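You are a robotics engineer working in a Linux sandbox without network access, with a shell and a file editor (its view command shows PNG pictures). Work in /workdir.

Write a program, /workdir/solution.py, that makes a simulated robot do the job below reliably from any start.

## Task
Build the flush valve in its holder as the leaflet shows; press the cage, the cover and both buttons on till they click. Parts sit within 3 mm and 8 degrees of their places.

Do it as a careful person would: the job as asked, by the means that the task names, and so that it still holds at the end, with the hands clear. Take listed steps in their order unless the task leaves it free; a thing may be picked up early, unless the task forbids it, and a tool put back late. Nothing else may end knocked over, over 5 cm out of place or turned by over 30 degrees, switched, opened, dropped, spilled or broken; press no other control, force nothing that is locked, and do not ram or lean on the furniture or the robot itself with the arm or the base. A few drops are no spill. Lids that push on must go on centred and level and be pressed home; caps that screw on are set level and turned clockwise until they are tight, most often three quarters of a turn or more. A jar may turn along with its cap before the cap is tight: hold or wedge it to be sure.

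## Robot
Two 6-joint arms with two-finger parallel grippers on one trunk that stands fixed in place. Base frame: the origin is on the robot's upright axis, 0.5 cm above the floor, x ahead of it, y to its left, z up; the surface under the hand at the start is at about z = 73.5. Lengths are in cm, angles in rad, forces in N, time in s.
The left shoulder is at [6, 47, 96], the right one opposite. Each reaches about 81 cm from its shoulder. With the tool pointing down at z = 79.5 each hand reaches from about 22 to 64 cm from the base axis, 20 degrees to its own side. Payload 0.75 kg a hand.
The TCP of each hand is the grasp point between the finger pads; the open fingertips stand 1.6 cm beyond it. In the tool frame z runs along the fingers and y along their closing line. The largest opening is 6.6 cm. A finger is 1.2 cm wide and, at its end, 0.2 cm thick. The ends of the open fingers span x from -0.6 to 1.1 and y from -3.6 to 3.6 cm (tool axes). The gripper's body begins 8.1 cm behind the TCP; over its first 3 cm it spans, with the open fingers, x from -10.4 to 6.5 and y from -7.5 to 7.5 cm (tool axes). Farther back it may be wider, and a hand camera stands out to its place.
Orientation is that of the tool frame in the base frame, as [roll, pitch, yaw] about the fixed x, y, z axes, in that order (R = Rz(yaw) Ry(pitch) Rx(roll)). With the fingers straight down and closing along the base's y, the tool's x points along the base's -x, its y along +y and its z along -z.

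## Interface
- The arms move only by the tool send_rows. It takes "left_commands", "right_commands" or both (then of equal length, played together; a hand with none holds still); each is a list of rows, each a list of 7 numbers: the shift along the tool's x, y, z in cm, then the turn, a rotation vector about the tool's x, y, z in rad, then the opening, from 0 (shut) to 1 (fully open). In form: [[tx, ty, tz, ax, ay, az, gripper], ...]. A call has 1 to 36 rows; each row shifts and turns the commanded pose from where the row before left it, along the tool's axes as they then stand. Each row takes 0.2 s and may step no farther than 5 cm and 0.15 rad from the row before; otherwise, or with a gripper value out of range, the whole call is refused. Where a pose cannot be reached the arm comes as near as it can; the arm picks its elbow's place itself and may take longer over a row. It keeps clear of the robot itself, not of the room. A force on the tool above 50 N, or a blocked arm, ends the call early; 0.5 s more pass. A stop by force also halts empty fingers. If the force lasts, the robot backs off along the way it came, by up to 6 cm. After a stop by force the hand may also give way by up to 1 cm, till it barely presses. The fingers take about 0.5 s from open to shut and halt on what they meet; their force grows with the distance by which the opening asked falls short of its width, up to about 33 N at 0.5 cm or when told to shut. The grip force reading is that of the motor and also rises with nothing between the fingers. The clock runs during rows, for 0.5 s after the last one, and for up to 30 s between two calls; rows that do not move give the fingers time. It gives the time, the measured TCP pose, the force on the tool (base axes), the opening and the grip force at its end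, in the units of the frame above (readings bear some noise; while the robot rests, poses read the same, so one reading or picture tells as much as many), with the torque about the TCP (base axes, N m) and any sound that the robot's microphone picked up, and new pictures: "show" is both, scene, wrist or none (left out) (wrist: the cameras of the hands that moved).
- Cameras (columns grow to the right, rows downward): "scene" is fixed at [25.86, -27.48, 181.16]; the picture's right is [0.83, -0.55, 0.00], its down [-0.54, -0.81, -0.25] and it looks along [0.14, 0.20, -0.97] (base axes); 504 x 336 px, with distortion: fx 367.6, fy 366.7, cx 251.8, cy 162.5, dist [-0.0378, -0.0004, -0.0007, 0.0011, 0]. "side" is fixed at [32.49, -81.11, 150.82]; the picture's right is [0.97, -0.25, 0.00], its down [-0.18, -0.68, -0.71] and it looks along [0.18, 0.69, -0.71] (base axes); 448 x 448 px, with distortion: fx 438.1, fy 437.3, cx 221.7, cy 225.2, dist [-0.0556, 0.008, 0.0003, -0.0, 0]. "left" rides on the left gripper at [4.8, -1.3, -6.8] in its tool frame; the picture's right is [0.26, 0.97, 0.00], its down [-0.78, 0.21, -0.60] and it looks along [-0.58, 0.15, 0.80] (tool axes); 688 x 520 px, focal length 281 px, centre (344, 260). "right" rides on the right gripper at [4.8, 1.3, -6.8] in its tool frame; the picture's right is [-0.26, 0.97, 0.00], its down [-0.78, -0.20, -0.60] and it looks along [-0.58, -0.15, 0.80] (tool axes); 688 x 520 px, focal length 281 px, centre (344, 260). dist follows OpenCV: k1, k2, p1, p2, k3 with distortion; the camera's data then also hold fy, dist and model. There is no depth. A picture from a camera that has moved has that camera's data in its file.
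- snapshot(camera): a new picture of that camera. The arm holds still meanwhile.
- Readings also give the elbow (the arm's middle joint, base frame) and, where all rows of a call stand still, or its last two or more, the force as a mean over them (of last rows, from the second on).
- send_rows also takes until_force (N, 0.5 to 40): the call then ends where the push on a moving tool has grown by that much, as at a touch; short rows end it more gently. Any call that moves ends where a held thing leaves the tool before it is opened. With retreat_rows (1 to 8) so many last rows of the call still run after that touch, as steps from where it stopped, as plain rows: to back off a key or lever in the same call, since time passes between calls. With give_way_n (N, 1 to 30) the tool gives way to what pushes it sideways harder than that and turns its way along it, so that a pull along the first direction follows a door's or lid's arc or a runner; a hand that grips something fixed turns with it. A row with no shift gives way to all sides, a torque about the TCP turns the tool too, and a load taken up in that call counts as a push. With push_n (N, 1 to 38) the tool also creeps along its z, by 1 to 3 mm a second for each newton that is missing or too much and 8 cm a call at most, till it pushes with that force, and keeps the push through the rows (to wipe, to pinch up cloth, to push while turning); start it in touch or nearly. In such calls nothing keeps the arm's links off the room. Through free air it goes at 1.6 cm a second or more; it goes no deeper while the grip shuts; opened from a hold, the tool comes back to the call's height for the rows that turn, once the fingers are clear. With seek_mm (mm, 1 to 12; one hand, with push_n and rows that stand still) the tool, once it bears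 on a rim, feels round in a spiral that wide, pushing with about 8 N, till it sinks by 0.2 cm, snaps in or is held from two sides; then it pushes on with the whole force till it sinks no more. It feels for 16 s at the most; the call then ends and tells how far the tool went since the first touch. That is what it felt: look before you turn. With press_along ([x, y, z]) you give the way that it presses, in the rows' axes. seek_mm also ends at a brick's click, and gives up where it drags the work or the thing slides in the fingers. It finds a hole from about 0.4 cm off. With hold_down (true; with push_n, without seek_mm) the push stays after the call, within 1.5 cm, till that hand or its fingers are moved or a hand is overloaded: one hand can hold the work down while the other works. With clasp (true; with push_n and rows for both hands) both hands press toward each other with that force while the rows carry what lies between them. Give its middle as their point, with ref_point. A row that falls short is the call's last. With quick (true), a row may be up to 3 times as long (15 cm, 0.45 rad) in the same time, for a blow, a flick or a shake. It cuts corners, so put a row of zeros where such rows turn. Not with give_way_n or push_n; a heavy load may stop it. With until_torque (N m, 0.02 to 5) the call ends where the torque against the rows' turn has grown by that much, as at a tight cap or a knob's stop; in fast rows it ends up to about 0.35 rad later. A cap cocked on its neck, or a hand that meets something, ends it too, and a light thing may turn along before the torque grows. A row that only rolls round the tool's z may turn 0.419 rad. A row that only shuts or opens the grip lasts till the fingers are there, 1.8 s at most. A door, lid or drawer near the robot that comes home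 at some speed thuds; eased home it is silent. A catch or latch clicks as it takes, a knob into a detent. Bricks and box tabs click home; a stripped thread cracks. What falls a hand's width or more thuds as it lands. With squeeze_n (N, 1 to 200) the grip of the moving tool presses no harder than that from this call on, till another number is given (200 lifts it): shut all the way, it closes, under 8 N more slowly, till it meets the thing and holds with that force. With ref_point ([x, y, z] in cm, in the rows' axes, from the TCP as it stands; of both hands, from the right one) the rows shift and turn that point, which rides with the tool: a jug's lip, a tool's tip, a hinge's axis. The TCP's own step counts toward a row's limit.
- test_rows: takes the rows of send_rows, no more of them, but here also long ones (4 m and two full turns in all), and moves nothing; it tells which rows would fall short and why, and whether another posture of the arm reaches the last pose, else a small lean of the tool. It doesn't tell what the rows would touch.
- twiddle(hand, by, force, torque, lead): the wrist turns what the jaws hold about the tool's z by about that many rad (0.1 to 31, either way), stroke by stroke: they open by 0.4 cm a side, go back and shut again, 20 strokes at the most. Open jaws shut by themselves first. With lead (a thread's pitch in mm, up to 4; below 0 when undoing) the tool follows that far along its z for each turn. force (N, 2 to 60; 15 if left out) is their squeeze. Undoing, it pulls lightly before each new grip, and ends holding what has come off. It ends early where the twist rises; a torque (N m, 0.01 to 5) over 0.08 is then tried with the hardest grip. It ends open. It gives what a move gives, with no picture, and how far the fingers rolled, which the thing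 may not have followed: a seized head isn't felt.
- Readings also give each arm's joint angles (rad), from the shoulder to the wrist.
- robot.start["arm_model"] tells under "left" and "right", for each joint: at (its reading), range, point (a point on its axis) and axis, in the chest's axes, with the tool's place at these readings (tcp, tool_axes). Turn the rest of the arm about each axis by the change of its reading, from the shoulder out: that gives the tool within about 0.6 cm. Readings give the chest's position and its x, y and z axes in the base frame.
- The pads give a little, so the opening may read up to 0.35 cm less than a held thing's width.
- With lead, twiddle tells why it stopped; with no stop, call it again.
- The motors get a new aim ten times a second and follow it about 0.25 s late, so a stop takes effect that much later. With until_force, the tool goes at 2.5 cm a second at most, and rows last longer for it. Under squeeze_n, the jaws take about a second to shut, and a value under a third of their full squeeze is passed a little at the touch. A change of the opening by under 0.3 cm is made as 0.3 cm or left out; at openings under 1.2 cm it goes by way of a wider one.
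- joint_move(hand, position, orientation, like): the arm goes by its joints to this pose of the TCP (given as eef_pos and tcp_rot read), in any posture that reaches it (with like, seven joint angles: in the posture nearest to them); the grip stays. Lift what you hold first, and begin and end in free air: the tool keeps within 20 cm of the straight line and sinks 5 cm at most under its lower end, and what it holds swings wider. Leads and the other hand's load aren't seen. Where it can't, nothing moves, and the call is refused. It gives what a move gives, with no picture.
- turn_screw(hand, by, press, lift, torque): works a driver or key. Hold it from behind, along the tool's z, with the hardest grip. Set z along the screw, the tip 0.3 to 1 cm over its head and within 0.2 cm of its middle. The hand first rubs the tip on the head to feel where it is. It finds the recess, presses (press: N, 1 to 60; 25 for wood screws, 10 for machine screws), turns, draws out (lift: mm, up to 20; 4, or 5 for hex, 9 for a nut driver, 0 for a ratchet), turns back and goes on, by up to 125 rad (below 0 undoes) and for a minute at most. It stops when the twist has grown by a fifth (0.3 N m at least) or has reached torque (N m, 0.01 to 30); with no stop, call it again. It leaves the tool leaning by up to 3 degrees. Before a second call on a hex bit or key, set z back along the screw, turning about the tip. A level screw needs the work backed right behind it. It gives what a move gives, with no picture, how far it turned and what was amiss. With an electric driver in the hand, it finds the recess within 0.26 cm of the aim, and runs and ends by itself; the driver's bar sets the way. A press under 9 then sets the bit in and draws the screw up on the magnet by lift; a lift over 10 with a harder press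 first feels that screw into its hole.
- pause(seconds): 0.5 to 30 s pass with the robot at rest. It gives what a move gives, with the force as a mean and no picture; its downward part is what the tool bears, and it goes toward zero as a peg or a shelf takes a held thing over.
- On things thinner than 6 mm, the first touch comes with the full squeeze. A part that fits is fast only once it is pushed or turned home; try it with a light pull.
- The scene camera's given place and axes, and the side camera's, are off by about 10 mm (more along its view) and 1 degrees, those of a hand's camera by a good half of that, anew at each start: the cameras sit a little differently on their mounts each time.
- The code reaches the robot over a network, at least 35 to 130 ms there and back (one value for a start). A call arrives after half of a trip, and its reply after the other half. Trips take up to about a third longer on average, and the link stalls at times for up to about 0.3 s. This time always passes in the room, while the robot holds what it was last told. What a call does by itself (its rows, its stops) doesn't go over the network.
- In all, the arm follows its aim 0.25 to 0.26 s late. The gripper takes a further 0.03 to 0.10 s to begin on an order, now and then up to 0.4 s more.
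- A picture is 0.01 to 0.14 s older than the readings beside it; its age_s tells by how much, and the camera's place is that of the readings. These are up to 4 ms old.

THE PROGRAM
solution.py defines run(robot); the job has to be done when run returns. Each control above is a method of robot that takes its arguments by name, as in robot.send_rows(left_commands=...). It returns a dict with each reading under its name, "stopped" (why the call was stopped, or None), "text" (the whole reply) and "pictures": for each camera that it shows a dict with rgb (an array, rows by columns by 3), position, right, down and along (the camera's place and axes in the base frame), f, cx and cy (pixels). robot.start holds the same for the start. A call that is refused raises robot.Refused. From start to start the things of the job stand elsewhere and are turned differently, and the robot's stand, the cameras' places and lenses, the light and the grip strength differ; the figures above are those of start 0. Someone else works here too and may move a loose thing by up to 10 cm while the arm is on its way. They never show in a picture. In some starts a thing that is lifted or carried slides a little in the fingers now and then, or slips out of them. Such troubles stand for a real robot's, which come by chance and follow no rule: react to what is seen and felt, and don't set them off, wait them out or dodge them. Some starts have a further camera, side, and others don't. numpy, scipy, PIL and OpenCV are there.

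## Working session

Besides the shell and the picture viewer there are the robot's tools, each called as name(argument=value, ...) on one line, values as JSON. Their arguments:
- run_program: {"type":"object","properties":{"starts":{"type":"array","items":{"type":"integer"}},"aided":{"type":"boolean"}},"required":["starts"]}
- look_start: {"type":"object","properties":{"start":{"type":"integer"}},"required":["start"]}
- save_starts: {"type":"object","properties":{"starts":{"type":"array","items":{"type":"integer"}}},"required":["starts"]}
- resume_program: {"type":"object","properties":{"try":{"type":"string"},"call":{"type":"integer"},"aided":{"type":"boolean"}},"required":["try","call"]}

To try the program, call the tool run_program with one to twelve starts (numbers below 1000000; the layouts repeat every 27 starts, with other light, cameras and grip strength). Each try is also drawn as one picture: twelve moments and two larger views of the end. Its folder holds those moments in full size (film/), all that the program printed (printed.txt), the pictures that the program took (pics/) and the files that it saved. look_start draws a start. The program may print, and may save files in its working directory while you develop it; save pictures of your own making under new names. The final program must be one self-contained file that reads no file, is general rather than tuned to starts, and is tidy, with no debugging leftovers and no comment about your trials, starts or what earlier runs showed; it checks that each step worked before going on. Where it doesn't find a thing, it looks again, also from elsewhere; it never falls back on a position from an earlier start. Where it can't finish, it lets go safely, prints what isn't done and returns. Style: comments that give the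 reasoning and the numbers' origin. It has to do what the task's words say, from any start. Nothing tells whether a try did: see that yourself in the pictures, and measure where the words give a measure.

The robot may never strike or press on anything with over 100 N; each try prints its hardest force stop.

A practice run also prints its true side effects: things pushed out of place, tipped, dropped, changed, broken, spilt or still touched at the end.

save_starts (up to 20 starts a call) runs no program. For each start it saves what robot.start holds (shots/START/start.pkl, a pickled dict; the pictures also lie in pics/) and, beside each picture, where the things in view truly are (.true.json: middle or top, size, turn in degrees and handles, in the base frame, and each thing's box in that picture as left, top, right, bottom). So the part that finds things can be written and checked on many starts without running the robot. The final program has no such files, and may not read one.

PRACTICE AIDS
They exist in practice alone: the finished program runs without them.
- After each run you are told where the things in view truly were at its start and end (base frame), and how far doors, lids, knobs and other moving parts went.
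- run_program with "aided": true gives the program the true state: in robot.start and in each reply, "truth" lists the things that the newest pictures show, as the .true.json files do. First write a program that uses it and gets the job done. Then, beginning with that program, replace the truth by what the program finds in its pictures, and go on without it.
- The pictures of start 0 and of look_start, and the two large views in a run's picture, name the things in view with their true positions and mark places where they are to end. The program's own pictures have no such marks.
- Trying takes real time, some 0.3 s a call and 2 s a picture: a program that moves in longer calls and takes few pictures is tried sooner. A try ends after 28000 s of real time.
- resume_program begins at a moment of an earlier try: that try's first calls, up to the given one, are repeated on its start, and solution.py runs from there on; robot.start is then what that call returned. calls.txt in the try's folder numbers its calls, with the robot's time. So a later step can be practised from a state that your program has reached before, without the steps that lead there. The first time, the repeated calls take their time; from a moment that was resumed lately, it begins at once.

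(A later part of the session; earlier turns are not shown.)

```bash
mkdir -p /workdir/dev && cd /workdir; cat > dev/x_base.py <<'EOF'
import numpy as np, time, pickle
from scipy.spatial.transform import Rotation as Rot
def pose(r,h): return np.array(r[h+'_eef_pos'],float), Rot.from_euler('xyz',r[h+'_tcp_rot']).as_matrix()
DOWN=np.diag([-1.,1,-1])
def Rx(a): return Rot.from_euler('x',a,degrees=True).as_matrix()
def Ry(a): return Rot.from_euler('y',a,degrees=True).as_matrix()
def Rz(a): return Rot.from_euler('z',a,degrees=True).as_matrix()
SH={'left':np.array([6,47,96.]),'right':np.array([6,-47,96.])}
def lean(h,p,tilt,roll=0,daz=0):
    d=np.array(p)-SH[h]; az=np.degrees(np.arctan2(d[1],d[0]))+daz
    return Rz(az)@Ry(-tilt)@DOWN@Rz(roll)
def reach(h,p,R): return np.linalg.norm(np.array(p)-20*R[:,2]-SH[h])
def rows_to(p0,R0,p1,R1,g,step=3.0):
    rv=Rot.from_matrix(R0.T@R1).as_rotvec()
    n=int(max(1,np.ceil(np.linalg.norm(p1-p0)/step),np.ceil(np.linalg.norm(rv)/0.12)))
    rows=[];R=R0
    for i in range(n):
        rows.append([*(R.T@(p1-p0)/n),*(rv/n),g]); R=R@Rot.from_rotvec(rv/n).as_matrix()
    return [[float(x) for x in r] for r in rows]
class X:
    def __init__(s,robot):
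        s.robot=robot; s.r=robot.start; s.cmd={h:pose(s.r,h) for h in SH}; s.g={h:1.0 for h in SH}; s.log=[]; s.truth={}
        s.take(s.r,'start')
    def take(s,r,tag):
        for t in r.get('truth',[]): s.truth[t['name']]=t
        if 'left_eef_pos' in r: s.r=r
        s.log.append((tag,dict(s.r,**r),dict(s.cmd)))
    def go(s,h,p,R=None,g=None,step=3.0,tag='',**k):
        p=np.array(p,float)
        if R is None: R=s.cmd[h][1]
        if g is not None: s.g[h]=g
        if reach(h,p,R)>59.5: print('UNREACHABLE',h,p,reach(h,p,R)); return s.r
        rows=rows_to(*s.cmd[h],p,R,s.g[h],step)
        while len(rows)>36:
            s.robot.send_rows(**{h+'_commands':rows[:36]}); rows=rows[36:]
        r=s.robot.send_rows(**{h+'_commands':rows},**k)
        s.cmd[h]=(p,R)
        s.take(r,tag)
        q,Q=pose(r,h)
        print(len(s.log)-1,tag,h,'cmd',np.round(p,2),'err',np.round(q-p,2),np.round(np.degrees(Rot.from_matrix(Q@R.T).as_rotvec()),2),r['stopped'],r[h+'_force'],r[h+'_finger_gap'],r[h+'_gripper_force'],r['time_s'],r[h+'_joint angles'],{k:v for k,v in r.items() if not k.startswith(('left','right','chest')) and k not in ('text','stopped','time_s','truth','pictures')})
        return r
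    def snap(s,c,tag=''):
        r=s.robot.snapshot(camera=c); s.take(r,tag); return r
    def save(s): pickle.dump(s.log,open('log.pkl','wb'))
EOF
cat dev/x_base.py - > solution.py <<'EOF'
def run(robot):
    x=X(robot)
    for h,sg in (('left',1),('right',-1)):
        p=[35,30*sg,100]; x.go(h,p,lean(h,p,20))
        x.go(h,p,lean(h,p,20,85*sg)); x.go(h,p,lean(h,p,20,170*sg),show='both')
    for h,sg in (('left',1),('right',-1)):
        for p,t in (([66,8,100],80),([76,13,97],85),([71,3,97],85),([71,13,89],70),([69,4,89],70),([68,11,86],55)):
            p=np.array(p)*[1,sg,1]
            x.go(h,p,lean(h,p,t,160*sg,12*sg),show='wrist')
        x.snap('side')
        p=[35,30*sg,100]; x.go(h,p,lean(h,p,20,170*sg))
    x.save()
EOF
```

```text
(no output)
```

run_program(starts=[9], aided=true)

```text
start 9: the program ran to its end; ended at 45 s after 22 calls; force stops 0; side effects: none; picture: runs/003_start9/film.png
truly, at the start (base frame, cm): tank gasket middle [33.7, 2.5, 73.5], turned -141.0 degrees; valve seat middle [39.9, 18.3, 78.7], turned 88.0 degrees; valve seal middle [61.4, 11.0, 73.6], turned -33.0 degrees; lift tube middle [54.1, 32.5, 76.6], turned -2.0 degrees; green float middle [64.7, 41.3, 74.0], turned -57.0 degrees; blue float middle [63.2, 25.0, 74.4], turned 10.0 degrees; overflow pipe middle [51.6, -22.9, 78.9], turned -92.0 degrees; overflow funnel middle [27.2, -12.1, 74.4], turned 110.0 degrees; valve cage middle [53.0, -14.3, 75.5], turned 35.0 degrees; top cover middle [45.0, -14.3, 74.1], turned -83.0 degrees; big button middle [43.6, 7.6, 73.7], turned -15.0 degrees; small button middle [62.5, -11.2, 73.7], turned -115.0 degrees; valve leaflet middle [79.5, 0.5, 85.7], turned -92.0 degrees
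truly, at the end (base frame, cm): tank gasket middle [33.7, 2.5, 73.5], turned -141.0 degrees; valve seat middle [39.9, 18.3, 78.7], turned 88.0 degrees; valve seal middle [61.4, 11.0, 73.6], turned -33.0 degrees; lift tube middle [54.1, 32.5, 76.6], turned -2.0 degrees; green float middle [64.7, 41.3, 74.0], turned -57.0 degrees; blue float middle [63.2, 25.0, 74.4], turned 10.0 degrees; overflow pipe middle [51.6, -22.9, 78.9], turned -92.0 degrees; overflow funnel middle [27.2, -12.1, 74.4], turned 110.0 degrees; valve cage middle [53.0, -14.3, 75.5], turned 35.0 degrees; top cover middle [45.0, -14.3, 74.1], turned -83.0 degrees; big button middle [43.6, 7.6, 73.7], turned -15.0 degrees; small button middle [62.5, -11.2, 73.7], turned -115.0 degrees
 -0.2 ] None [-0.6, 1.7, -0.4] 6.6 0.0 13.4 [0.532, -0.269, 0.0, 2.1, 0.007, 0.96, -1.48] {}
6  right cmd [ 35. -30. 100.] err [-0.07  0.14 -0.02] [ 0.61  0.13 -0.34] None [2.6, 1.5, 1.2] 6.6 0.0 16.6 [0.529, -0.269, 0.0, 2.103, 0.01, 0.955, -2.965] {}
7  left cmd [ 66.   8. 100.] err [-0.16  0.36 -0.16] [-0.03  1.08  0.06] None [-4.7, 3.2, 2.1] 6.6 0.0 19.9 [0.649, 0.721, 0.0, 1.225, -2.124, 0.326, -0.583] {}
8  left cmd [76. 13. 97.] err [-0.13 -0.01 -0.77] [-0.36  1.07  0.18] None [-4.9, 3.6, 2.8] 6.6 0.0 21.3 [0.525, 1.073, 0.0, 0.724, -1.965, 0.307, -0.771] {}
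9  left cmd [71.  3. 97.] err [-0.1  -0.21 -0.53] [-0.01  0.51  0.02] None [-4.9, 2.6, 2.9] 6.6 0.1 22.8 [0.668, 1.129, 0.0, 0.613, -1.813, 0.29, -0.939] {}
10  left cmd [71. 13. 89.] err [-0.04  0.   -1.73] [ 0.27  1.37 -0.02] None [4.5, -2.4, -3.8] 6.6 0.1 24.4 [0.553, 0.983, 0.0, 1.04, -1.819, 0.269, -0.86] {}
11  left cmd [69.  4. 89.] err [-0.15  0.   -0.36] [ 0.22  0.55 -0.07] None [-4.5, 3.7, 3.0] 6.6 0.0 25.8 [0.667, 1.091, 0.0, 0.782, -1.314, 0.269, -1.389] {}
12  left cmd [68. 11. 86.] err [ 0.27  0.02 -1.67] [ 0.49  1.09 -0.1 ] None [4.8, -4.0, -3.0] 6.6 0.0 27.1 [0.583, 0.995, 0.0, 0.96, -0.698, 0.339, -1.967] {}
14  left cmd [ 35.  30. 100.] err [-0.25 -0.17  0.05] [-0.54 -0.14  0.22] None [2.5, -2.1, 0.0] 6.6 0.2 30.7 [0.536, -0.278, 0.0, 2.108, 0.005, 0.953, -2.958] {}
15  right cmd [ 66.  -8. 100.] err [-0.15 -0.66 -0.11] [-0.44  0.88 -0.07] None [-4.3, -2.9, 1.1] 6.6 0.0 33.9 [0.646, 0.714, 0.0, 1.234, -2.131, 0.328, -0.585] {}
16  right cmd [ 76. -13.  97.] err [-0.04  0.   -0.21] [-0.1   0.61  0.18] None [-5.3, -3.4, 1.8] 6.6 0.1 35.3 [0.522, 1.07, 0.0, 0.717, -1.957, 0.3, -0.792] {}
17  right cmd [71. -3. 97.] err [ 0.22  0.03 -0.15] [-0.25  0.67  0.03] None [-3.2, -3.1, 2.6] 6.6 0.1 36.8 [0.663, 1.136, 0.0, 0.583, -1.728, 0.281, -1.03] {}
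18  right cmd [ 71. -13.  89.] err [-0.08  0.15 -1.67] [-0.46  1.08  0.08] None [5.0, 2.2, -5.3] 6.6 0.1 38.4 [0.555, 0.984, 0.0, 1.037, -1.82, 0.272, -0.862] {}
19  right cmd [69. -4. 89.] err [ 0.09 -0.36 -0.09] [-0.04  0.48 -0.1 ] None [-4.6, -3.6, 2.9] 6.6 0.0 39.9 [0.661, 1.086, 0.0, 0.785, -1.312, 0.264, -1.389] {}
20  right cmd [ 68. -11.  86.] err [-0.08 -0.09 -1.56] [-0.56  1.11  0.01] None [5.6, 4.3, -3.6] 6.6 0.1 41.1 [0.585, 0.979, 0.0, 0.988, -0.721, 0.332, -1.941] {}
22  right cmd [ 35. -30. 100.] err [ 0.    0.19 -0.15] [ 0.63 -0.41  0.12] None [1.7, 2.2, 1.0] 6.6 0.0 44.7 [0.532, -0.271, 0.0, 2.112, 0.005, 0.939, -2.969] {}
```

```bash
cd /workdir; ls runs/003_start9; cat > dev/mont.py <<'EOF'
import pickle,sys,cv2,numpy as np
def mont(ims,cols,out='/tmp/a.png'):
    H=max(i.shape[0] for i in ims);W=max(i.shape[1] for i in ims)
    rows=(len(ims)+cols-1)//cols
    M=np.zeros((rows*H,cols*W,3),np.uint8)
    for k,i in enumerate(ims): M[k//cols*H:k//cols*H+i.shape[0],k%cols*W:k%cols*W+i.shape[1]]=i
    cv2.imwrite(out,M[:,:,::-1])
def label(im,t):
    im=np.ascontiguousarray(im); cv2.putText(im,str(t),(3,14),0,0.5,(255,255,0),1,cv2.LINE_AA); return im
EOF
python3 - <<'EOF'
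import sys; sys.path.insert(0,'dev')
from mont import *
L=pickle.load(open('runs/003_start9/log.pkl','rb'))
ims=[]
for i in (8,10,16,18):
    for c,p in L[i][1]['pictures'].items(): ims.append(label(p['rgb'],f'{i}{c}'))
mont(ims,2)
EOF
```

```text
calls.txt
film
film.png
log.pkl
pics
printed.txt
solution.py
```

View /tmp/a.png

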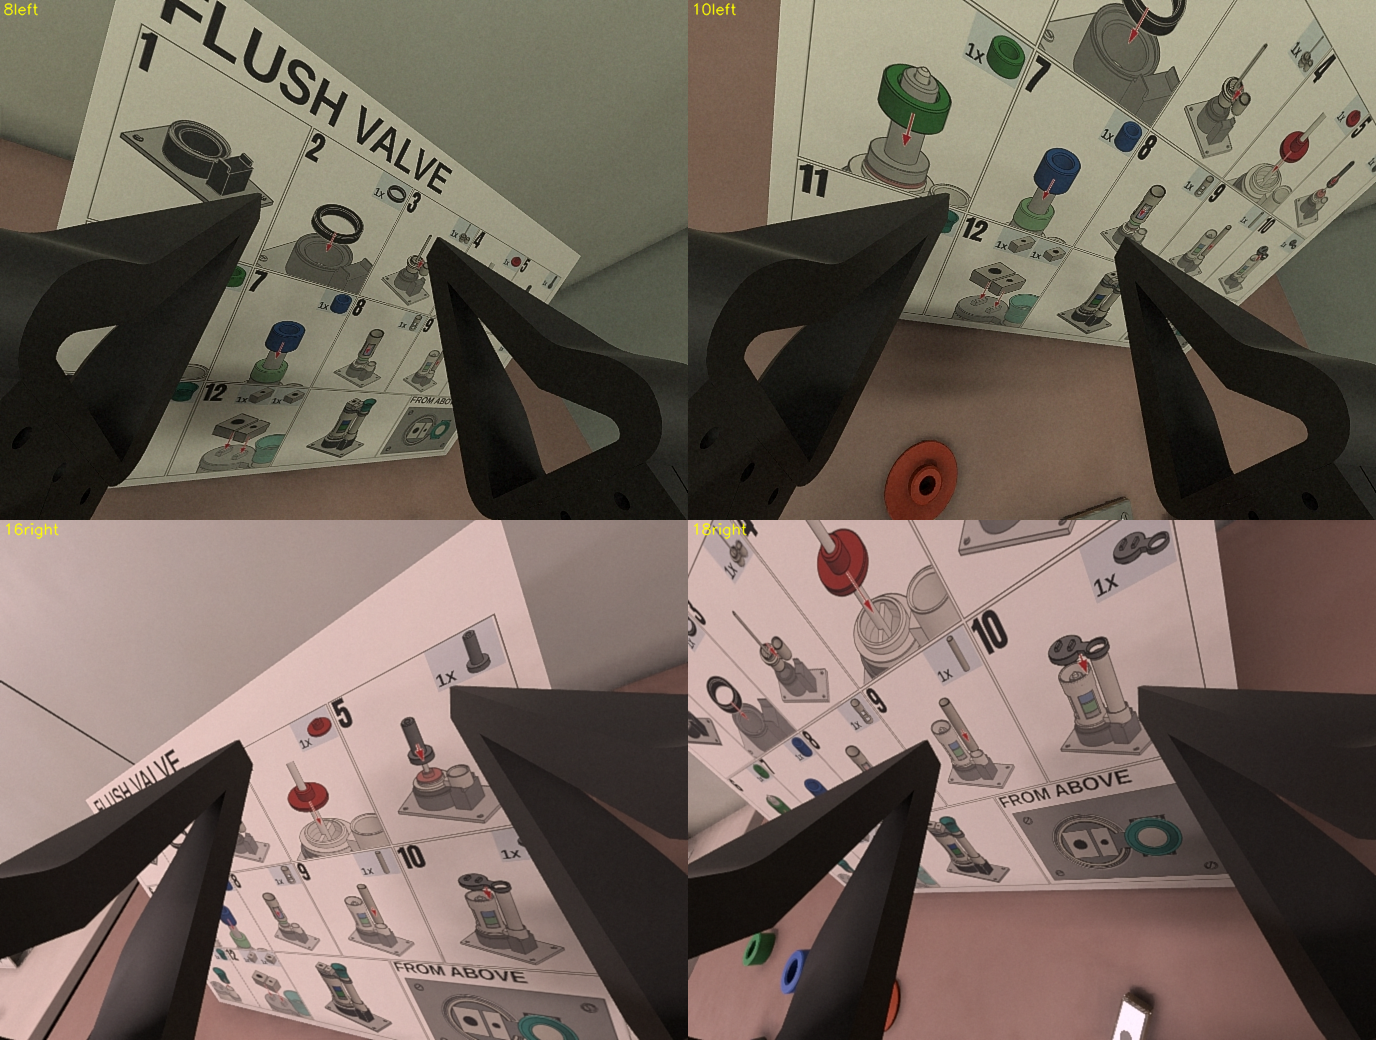

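```bash
cd /workdir; python3 - <<'EOF'
import sys; sys.path.insert(0,'dev')
from mont import *
L=pickle.load(open('runs/003_start9/log.pkl','rb'))
S=42
yaw=np.radians(-2); ex=np.array([np.sin(yaw),-np.cos(yaw),0]); fw=np.array([np.cos(yaw),np.sin(yaw),0])
top=np.array([79.5,0.5,98.4])+fw*8.8; bot=np.array([79.5,.5,73.2])-fw*9.2
ey=(bot-top)/np.linalg.norm(bot-top); o=top-ex*20.6
W,H=int(41.2*S),int(32*S)
res=[]
for i in (7,8,9,10,11,12,15,16,17,18,19,20):
    for c,p in L[i][1]['pictures'].items():
        K=np.array([[p['f'],0,p['cx']],[0,p['f'],p['cy']],[0,0,1]]);R=np.array([p['right'],p['down'],p['along']])
        Hm=K@R@np.c_[ex/S,ey/S,o-p['position']]
        im=p['rgb'].astype(np.float32); wh=np.percentile(im.reshape(-1,3),97,axis=0); im=np.clip(im/wh*235,0,255)
        res.append([i,c,Hm,im])
masks={}
for c in ('left','right'):
    m=np.max([r[3].mean(2) for r in res if r[1]==c],0)>110
    masks[c]=cv2.erode(m.astype(np.uint8),np.ones((9,9),np.uint8))
def warp(im,Hm): return cv2.warpPerspective(im,Hm,(W,H),flags=cv2.WARP_INVERSE_MAP|cv2.INTER_CUBIC)
acc=np.zeros((H,W,3));ws=np.zeros((H,W))+1e-20
sift=cv2.SIFT_create()
yy,xx=np.mgrid[:H,:W]
for k,(i,c,Hm,im) in enumerate(res):
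    if k:
      for it in range(2):
        ref=np.clip(acc/ws[...,None],0,255).astype(np.uint8); w=np.clip(warp(im,Hm),0,255).astype(np.uint8)
        k1,d1=sift.detectAndCompute(ref,None);k2,d2=sift.detectAndCompute(w,warp(masks[c],Hm))
        m=[a for a,b in cv2.BFMatcher().knnMatch(d1,d2,k=2) if a.distance<0.75*b.distance]
        A=np.float32([k1[a.queryIdx].pt for a in m]);B=np.float32([k2[a.trainIdx].pt for a in m])
        g=np.linalg.norm(A-B,axis=1)<250
        G,inl=cv2.findHomography(A[g],B[g],cv2.RANSAC,2.0); Hm=Hm@G
    z=Hm[2,0]*xx+Hm[2,1]*yy+Hm[2,2]; dens=np.abs(np.linalg.det(Hm)/z**3)
    wt=warp(masks[c],Hm)*dens**4*(z*z[H//2,W//2]>0)
    acc+=warp(im,Hm)*wt[...,None];ws+=wt
cv2.imwrite('pics/leaflet.png',np.clip(acc/ws[...,None],0,255).astype(np.uint8)[:,:,::-1])
EOF
```

```text
(no output)
```

View /workdir/pics/leaflet.png

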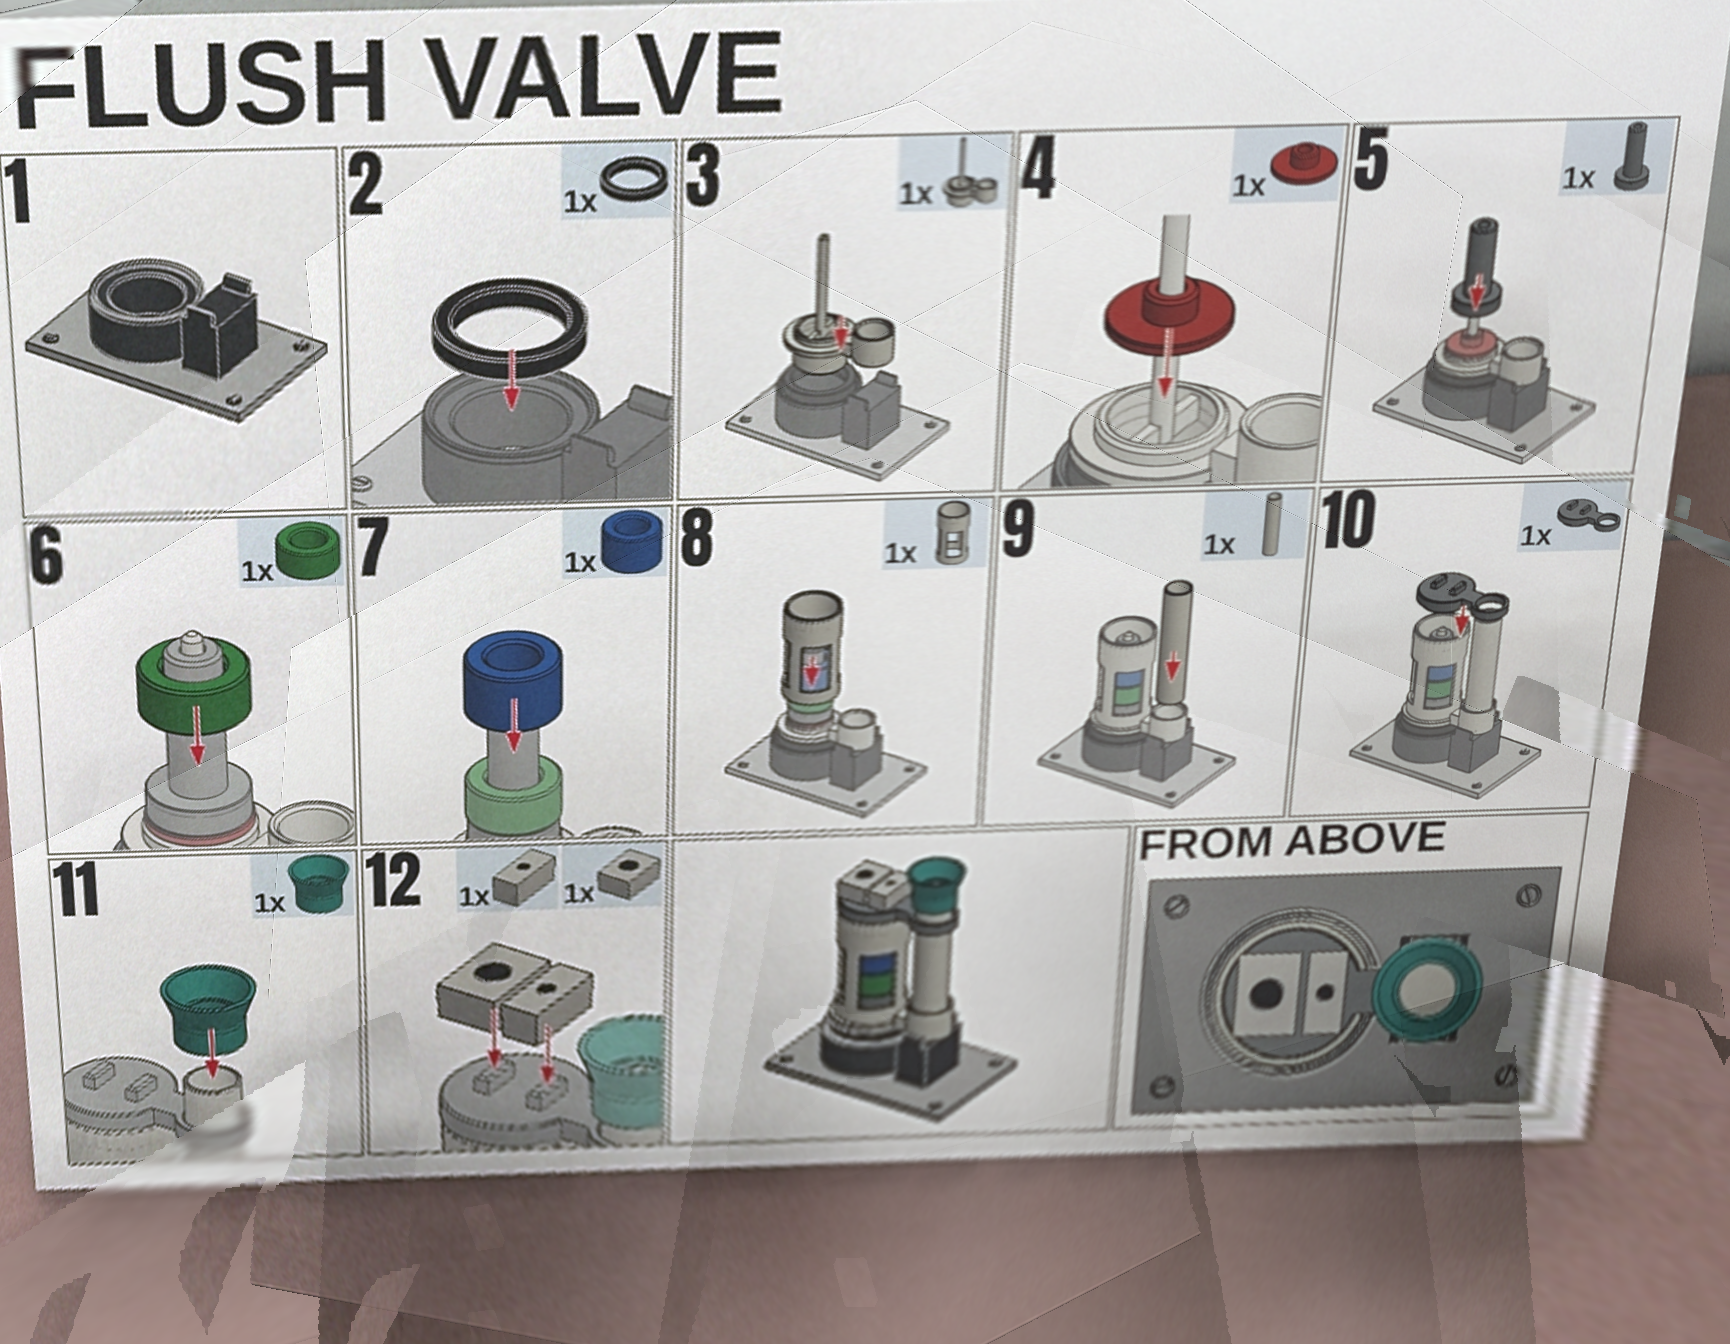

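```bash
cd /workdir
python3 - <<'EOF'
import sys; sys.path.insert(0,'dev')
from mont import *
ims=[]
for c in ('left','right'):
  for s in (1,2,3,4,5,6,7,10):
    d=pickle.load(open(f'shots/{s}/start.pkl','rb'))
    ims.append(label(cv2.resize(d['pictures'][c]['rgb'],None,fx=.55,fy=.55,interpolation=cv2.INTER_AREA),f'{s}{c}'))
mont(ims,4)
EOF
```

```text
(no output)
```

View /tmp/a.png

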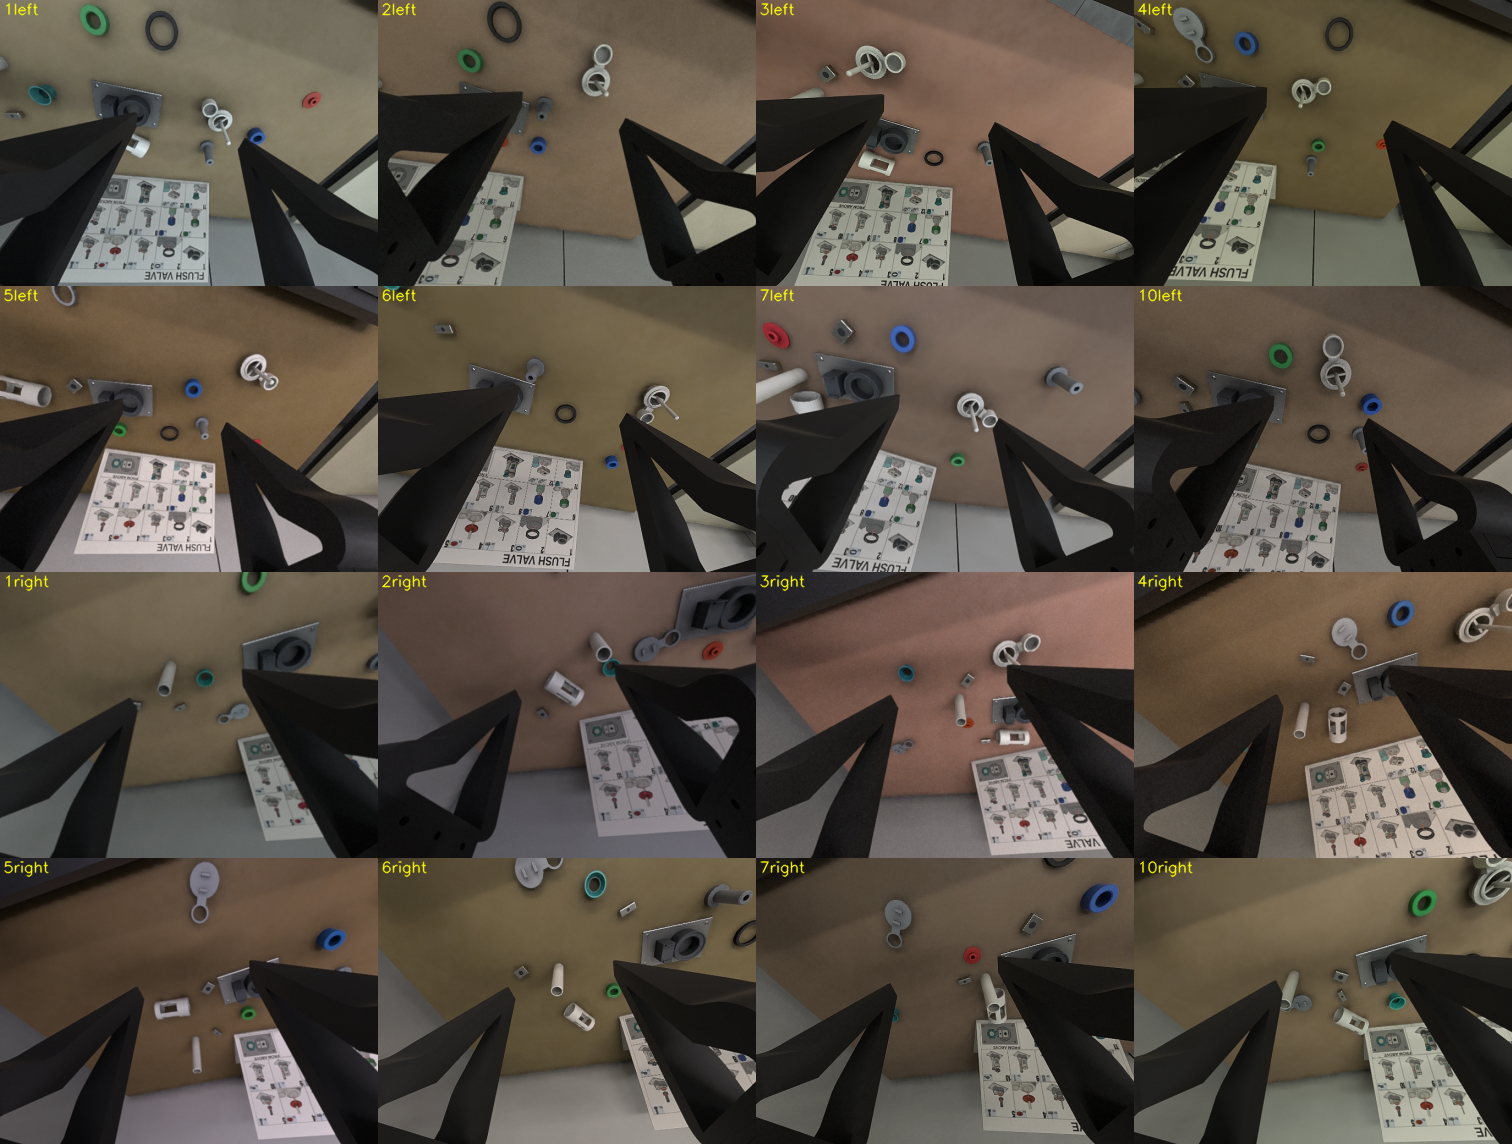

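```bash
cd /workdir; cat >> dev/x_base.py <<'EOF'
L1=np.hypot(5.955,30);A1=np.arctan2(5.955,30);L2=30.;L3=19.97
def ry(a): c,s=np.cos(a),np.sin(a); return np.array([[c,0,s],[0,1,0],[-s,0,c]])
def rz(a): c,s=np.cos(a),np.sin(a); return np.array([[c,-s,0],[s,c,0],[0,0,1]])
def fk(h,q):
    B=rz(q[0]);F=B@ry(q[1]+q[2]);R=F@rz(q[3])@ry(q[4])@rz(q[5])
    return SH[h]+L1*(B@ry(q[1]+A1))[:,2]+L2*F[:,2]+L3*R[:,2],R
def ik(h,p,R):
    d=p-L3*R[:,2]-SH[h];D=np.linalg.norm(d)
    if D>60.5: return None
    az=np.arctan2(d[1],d[0]);ph=np.arctan2(np.hypot(d[0],d[1]),d[2])
    a1=ph-np.arccos((L1**2+D*D-L2**2)/(2*L1*D));a2=ph+np.arccos((L2**2+D*D-L1**2)/(2*L2*D))
    M=(rz(az)@ry(a2)).T@R
    return np.array([az,a1-A1,a2-a1+A1,np.arctan2(M[1,2],M[0,2]),np.arccos(M[2,2]),np.arctan2(M[2,1],-M[2,0])])
HULL=np.array([[0,3.3,1.2,.7],[0,-3.3,1.2,.7],[0,4.3,-3,1.8],[0,-4.3,-3,1.8],[0,5,-6,2.5],[0,-5,-6,2.5],[0,5,-9.5,3.5],[0,-5,-9.5,3.5],[0,0,-10,4],[5.3,1.4,-7.5,1.8],[5.3,-1.4,-7.5,1.8],[-8.6,0,-11.5,3.2],[0,0,-15,4],[0,0,-20,4]])
def clear(p,R,things,zt):
    C=p+HULL[:,:3]@R.T; m=(C[:,2]-HULL[:,3]-zt).min()
    for x,y,r,top in things:
        dr=np.maximum(np.hypot(C[:,0]-x,C[:,1]-y)-r,0);dz=np.maximum(C[:,2]-top,0)
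        m=min(m,(np.hypot(dr,dz)-HULL[:,3]).min())
    m=min(m,((69-C[:,0])*0.81+(C[:,2]-zt)*0.58-HULL[:,3]).min())
    return m
def goq(x,h,qs,g=None,tag='',**k):
    if g is not None: x.g[h]=g
    q0=ik(h,*x.cmd[h]); rows=[]; cur=x.cmd[h]
    for q in qs:
        n=int(max(1,np.ceil(np.max(np.abs(q-q0)/[.06,.06,.08,.2,.13,.13]))))
        for i in range(n):
            nx=fk(h,q0+(q-q0)*(i+1)/n); rows+=rows_to(*cur,*nx,x.g[h],4.9); cur=nx
        q0=q
    while len(rows)>36:
        r=x.robot.send_rows(**{h+'_commands':rows[:36]}); rows=rows[36:]
        if r['stopped']: print(r['stopped'])
    r=x.robot.send_rows(**{h+'_commands':rows},**k); x.cmd[h]=cur; x.take(r,tag)
    if r['stopped']: print(r['stopped'])
    return r
def mount(x,h):
    p,R=pose(x.log[0][1],h); c=x.log[0][1]['pictures'][h]
    return R.T@(c['position']-p), R.T@np.array([c['right'],c['down'],c['along']]).T
def raised(h,q,z=102):
    q=q.copy()
    while fk(h,q)[0][2]<z: q[1]-=0.02
    return q
EOF
cat dev/x_base.py - > solution.py <<'EOF'
def run(robot):
    x=X(robot); rng=np.random.default_rng(0)
    home={}
    for h,sg in (('left',1),('right',-1)):
        p=[32,52*sg,102]; x.go(h,p,lean(h,p,-10),show='both'); home[h]=ik(h,*x.cmd[h])
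        for g in (0.75,0.5,0.25,0.0,1.0): goq(x,h,[home[h]],g=g,show='wrist',tag='finger')
    T=x.truth; zt=T['blue float']['foot_top_z'][0]
    c=x.snap('scene')['pictures']['scene']
    d=c['along']+(260-c['cx'])/c['f']*c['right']+(175-c['cy'])/c['f']*c['down']; hp=c['position']+d*(zt+2-c['position'][2])/d[2]; print('holder',hp)
    T['holder']=dict(centre=hp,size=[13,9,4],foot_top_z=[zt,zt+5],tilt=0)
    names=[n for n in T if 'leaflet' not in n]
    things=[(*T[n]['centre'][:2],max(T[n]['size'][:2+(T[n]['tilt']>45)])/2,T[n]['foot_top_z'][1]) for n in names]
    for h in SH:
        cp,cR=mount(x,h)
        for n in names:
            c=np.array(T[n]['centre'])
            if n!='holder' and (c[1]>0)!=(h=='left'): continue
            dist=7.5+0.6*max(T[n]['size']); cand=[]
            for i in range(4000):
                R=lean(h,c,rng.uniform(-30,60),rng.uniform(-180,180))@Rx(rng.uniform(-15,15))
                v=cR@np.array([rng.uniform(-.3,.3),-0.5,1]); v=R@v/np.linalg.norm(v)
                p=c-v*dist*rng.uniform(1,1.3)-R@cp; q=ik(h,p,R)
                if q is None or q[2]<0.6 or q[4]<0.35 or q[4]>2.1 or abs(q[5])>2.95 or abs(q[3])>1.2 or clear(p,R,things,zt)<2.8: continue
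                cand.append((v,q))
            if not cand: print('no view',n); continue
            V=np.array([v for v,q in cand]); sel=[np.argmin(V[:,2])]
            for k in range(5 if n in('holder','valve seat','valve cage','top cover') else 2): sel.append(np.argmin((V@V[sel].T).max(1)))
            for q in sorted([cand[i][1] for i in sel],key=lambda q:q[5]*-np.sign(ik(h,*x.cmd[h])[5])):
                goq(x,h,[raised(h,ik(h,*x.cmd[h]),95),raised(h,q,95),q,q,q],show='wrist',tag=n)
        goq(x,h,[raised(h,ik(h,*x.cmd[h])),home[h]])
    x.save()
EOF
```

```text
(no output)
```

run_program(starts=[10], aided=true)

```text
start 10: the program ran to its end; ended at 414 s after 87 calls; force stops 0; side effects: none; picture: runs/004_start10/film.png
truly, at the start (base frame, cm): tank gasket middle [53.1, 17.9, 74.8], turned -178.0 degrees; valve seat middle [34.2, 15.4, 80.3], turned -152.0 degrees; valve seal middle [63.0, 36.0, 74.9], turned -24.0 degrees; lift tube middle [49.6, 28.6, 78.1], turned 56.0 degrees; green float middle [36.1, 5.4, 75.3], turned 43.0 degrees; blue float middle [40.4, 26.9, 75.7], turned 168.0 degrees; overflow pipe middle [45.0, -24.7, 80.5], turned -119.0 degrees; overflow funnel middle [58.9, 0.7, 75.7], turned -168.0 degrees; valve cage middle [62.6, -12.7, 76.9], turned 158.0 degrees; top cover middle [53.3, -27.4, 75.4], turned -90.0 degrees; big button middle [47.8, -12.9, 75.0], turned -34.0 degrees; small button middle [53.9, -13.7, 75.0], turned -74.0 degrees
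truly, at the end (base frame, cm): tank gasket middle [53.1, 17.9, 74.8], turned -178.0 degrees; valve seat middle [34.2, 15.4, 80.3], turned -152.0 degrees; valve seal middle [63.0, 36.0, 74.9], turned -24.0 degrees; lift tube middle [49.6, 28.6, 78.1], turned 56.0 degrees; green float middle [36.1, 5.4, 75.3], turned 43.0 degrees; blue float middle [44.4, 34.6, 75.7], turned 169.0 degrees; overflow pipe middle [45.0, -24.7, 80.5], turned -119.0 degrees; overflow funnel middle [58.9, 0.7, 75.7], turned -168.0 degrees; valve cage middle [62.6, -12.7, 76.9], turned 158.0 degrees; top cover middle [53.3, -27.4, 75.4], turned -90.0 degrees; big button middle [47.8, -12.9, 75.0], turned -34.0 degrees; small button middle [53.9, -13.7, 75.0], turned -74.0 degrees
1  left cmd [ 32.  52. 102.] err [-0.23 -0.32 -0.45] [-1.17  0.21  0.  ] None [-2.6, -0.3, -2.4] 6.59 0.1 3.4 [-0.194, -0.187, 0.0, 1.937, 0.019, 1.573, -0.007] {}
7  right cmd [ 32. -52. 102.] err [-0.31  0.33 -0.28] [ 1.14 -0.25 -0.24] None [-2.2, 1.4, -0.8] 6.59 0.1 11.7 [-0.195, -0.194, 0.0, 1.939, 0.021, 1.573, -0.007] {}
holder [47.5244599   0.15732203 76.3       ]
```

```bash
cd /workdir; cat > dev/v1.py <<'EOF'
import sys; sys.path.insert(0,'dev')
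from mont import *
L=pickle.load(open('runs/004_start10/log.pkl','rb'))
names=sys.argv[2:]
ims=[]
for i,(tag,r,cmd) in enumerate(L):
    if any(n in tag for n in names):
        for c,p in r['pictures'].items():
            T={t['name']:t for t in r['truth']}
            if tag=='holder': cen=np.array([47.5,0.2,76.3]);sz=15
            elif tag in T: cen=np.array(T[tag]['centre']);sz=max(T[tag]['size'])
            else: continue
            K=np.array([[p['f'],0,p['cx']],[0,p['f'],p['cy']],[0,0,1]]);R=np.array([p['right'],p['down'],p['along']])
            d=cen-p['position'];D=np.linalg.norm(d);d/=D; rt=np.cross(d,[0,0,1.]);rt/=np.linalg.norm(rt);R2=np.array([rt,np.cross(d,rt),d])
            S=int(sys.argv[1]);f=S*D/(sz+3.5);K2=np.array([[f,0,S/2],[0,f,S/2],[0,0,1]])
            im=cv2.warpPerspective(p['rgb'],K2@R2@R.T@np.linalg.inv(K),(S,S),flags=cv2.INTER_CUBIC)
            ims.append(label((255*(im/255)**0.7).astype(np.uint8),i))
mont(ims,1600//S)
EOF
python3 dev/v1.py 400 holder seat
```

```text
(no output)
```

View /tmp/a.png

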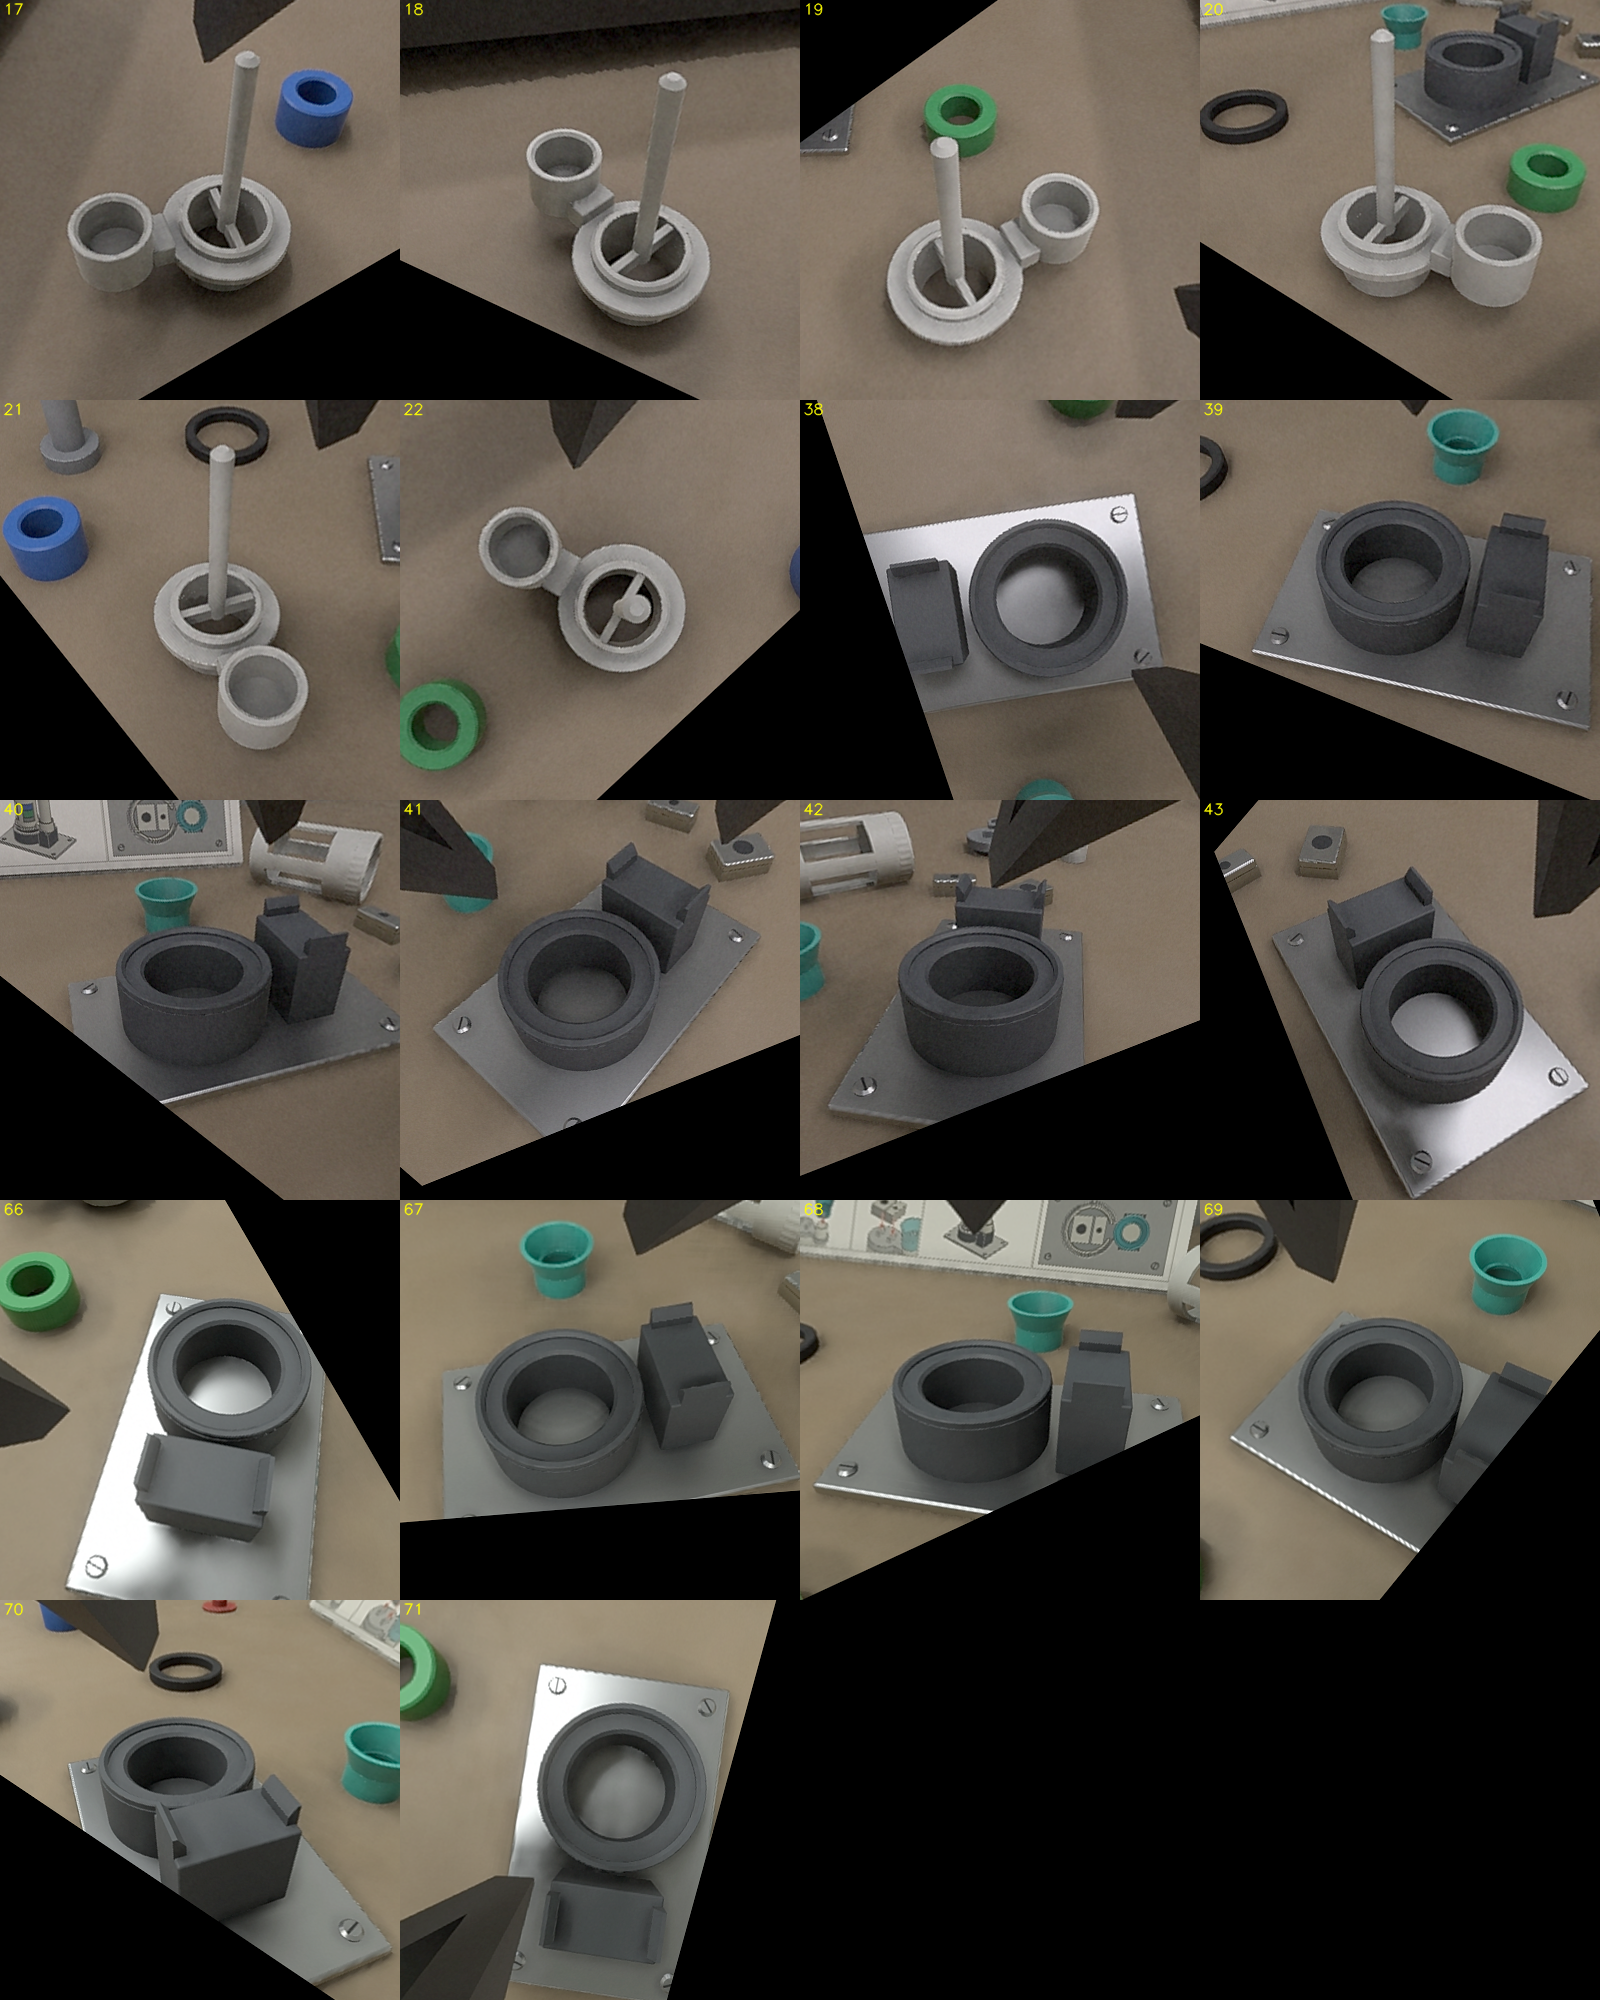

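```bash
cd /workdir; python3 dev/v1.py 266 cage cover button seal tube funnel pipe green
```

```text
(no output)
```

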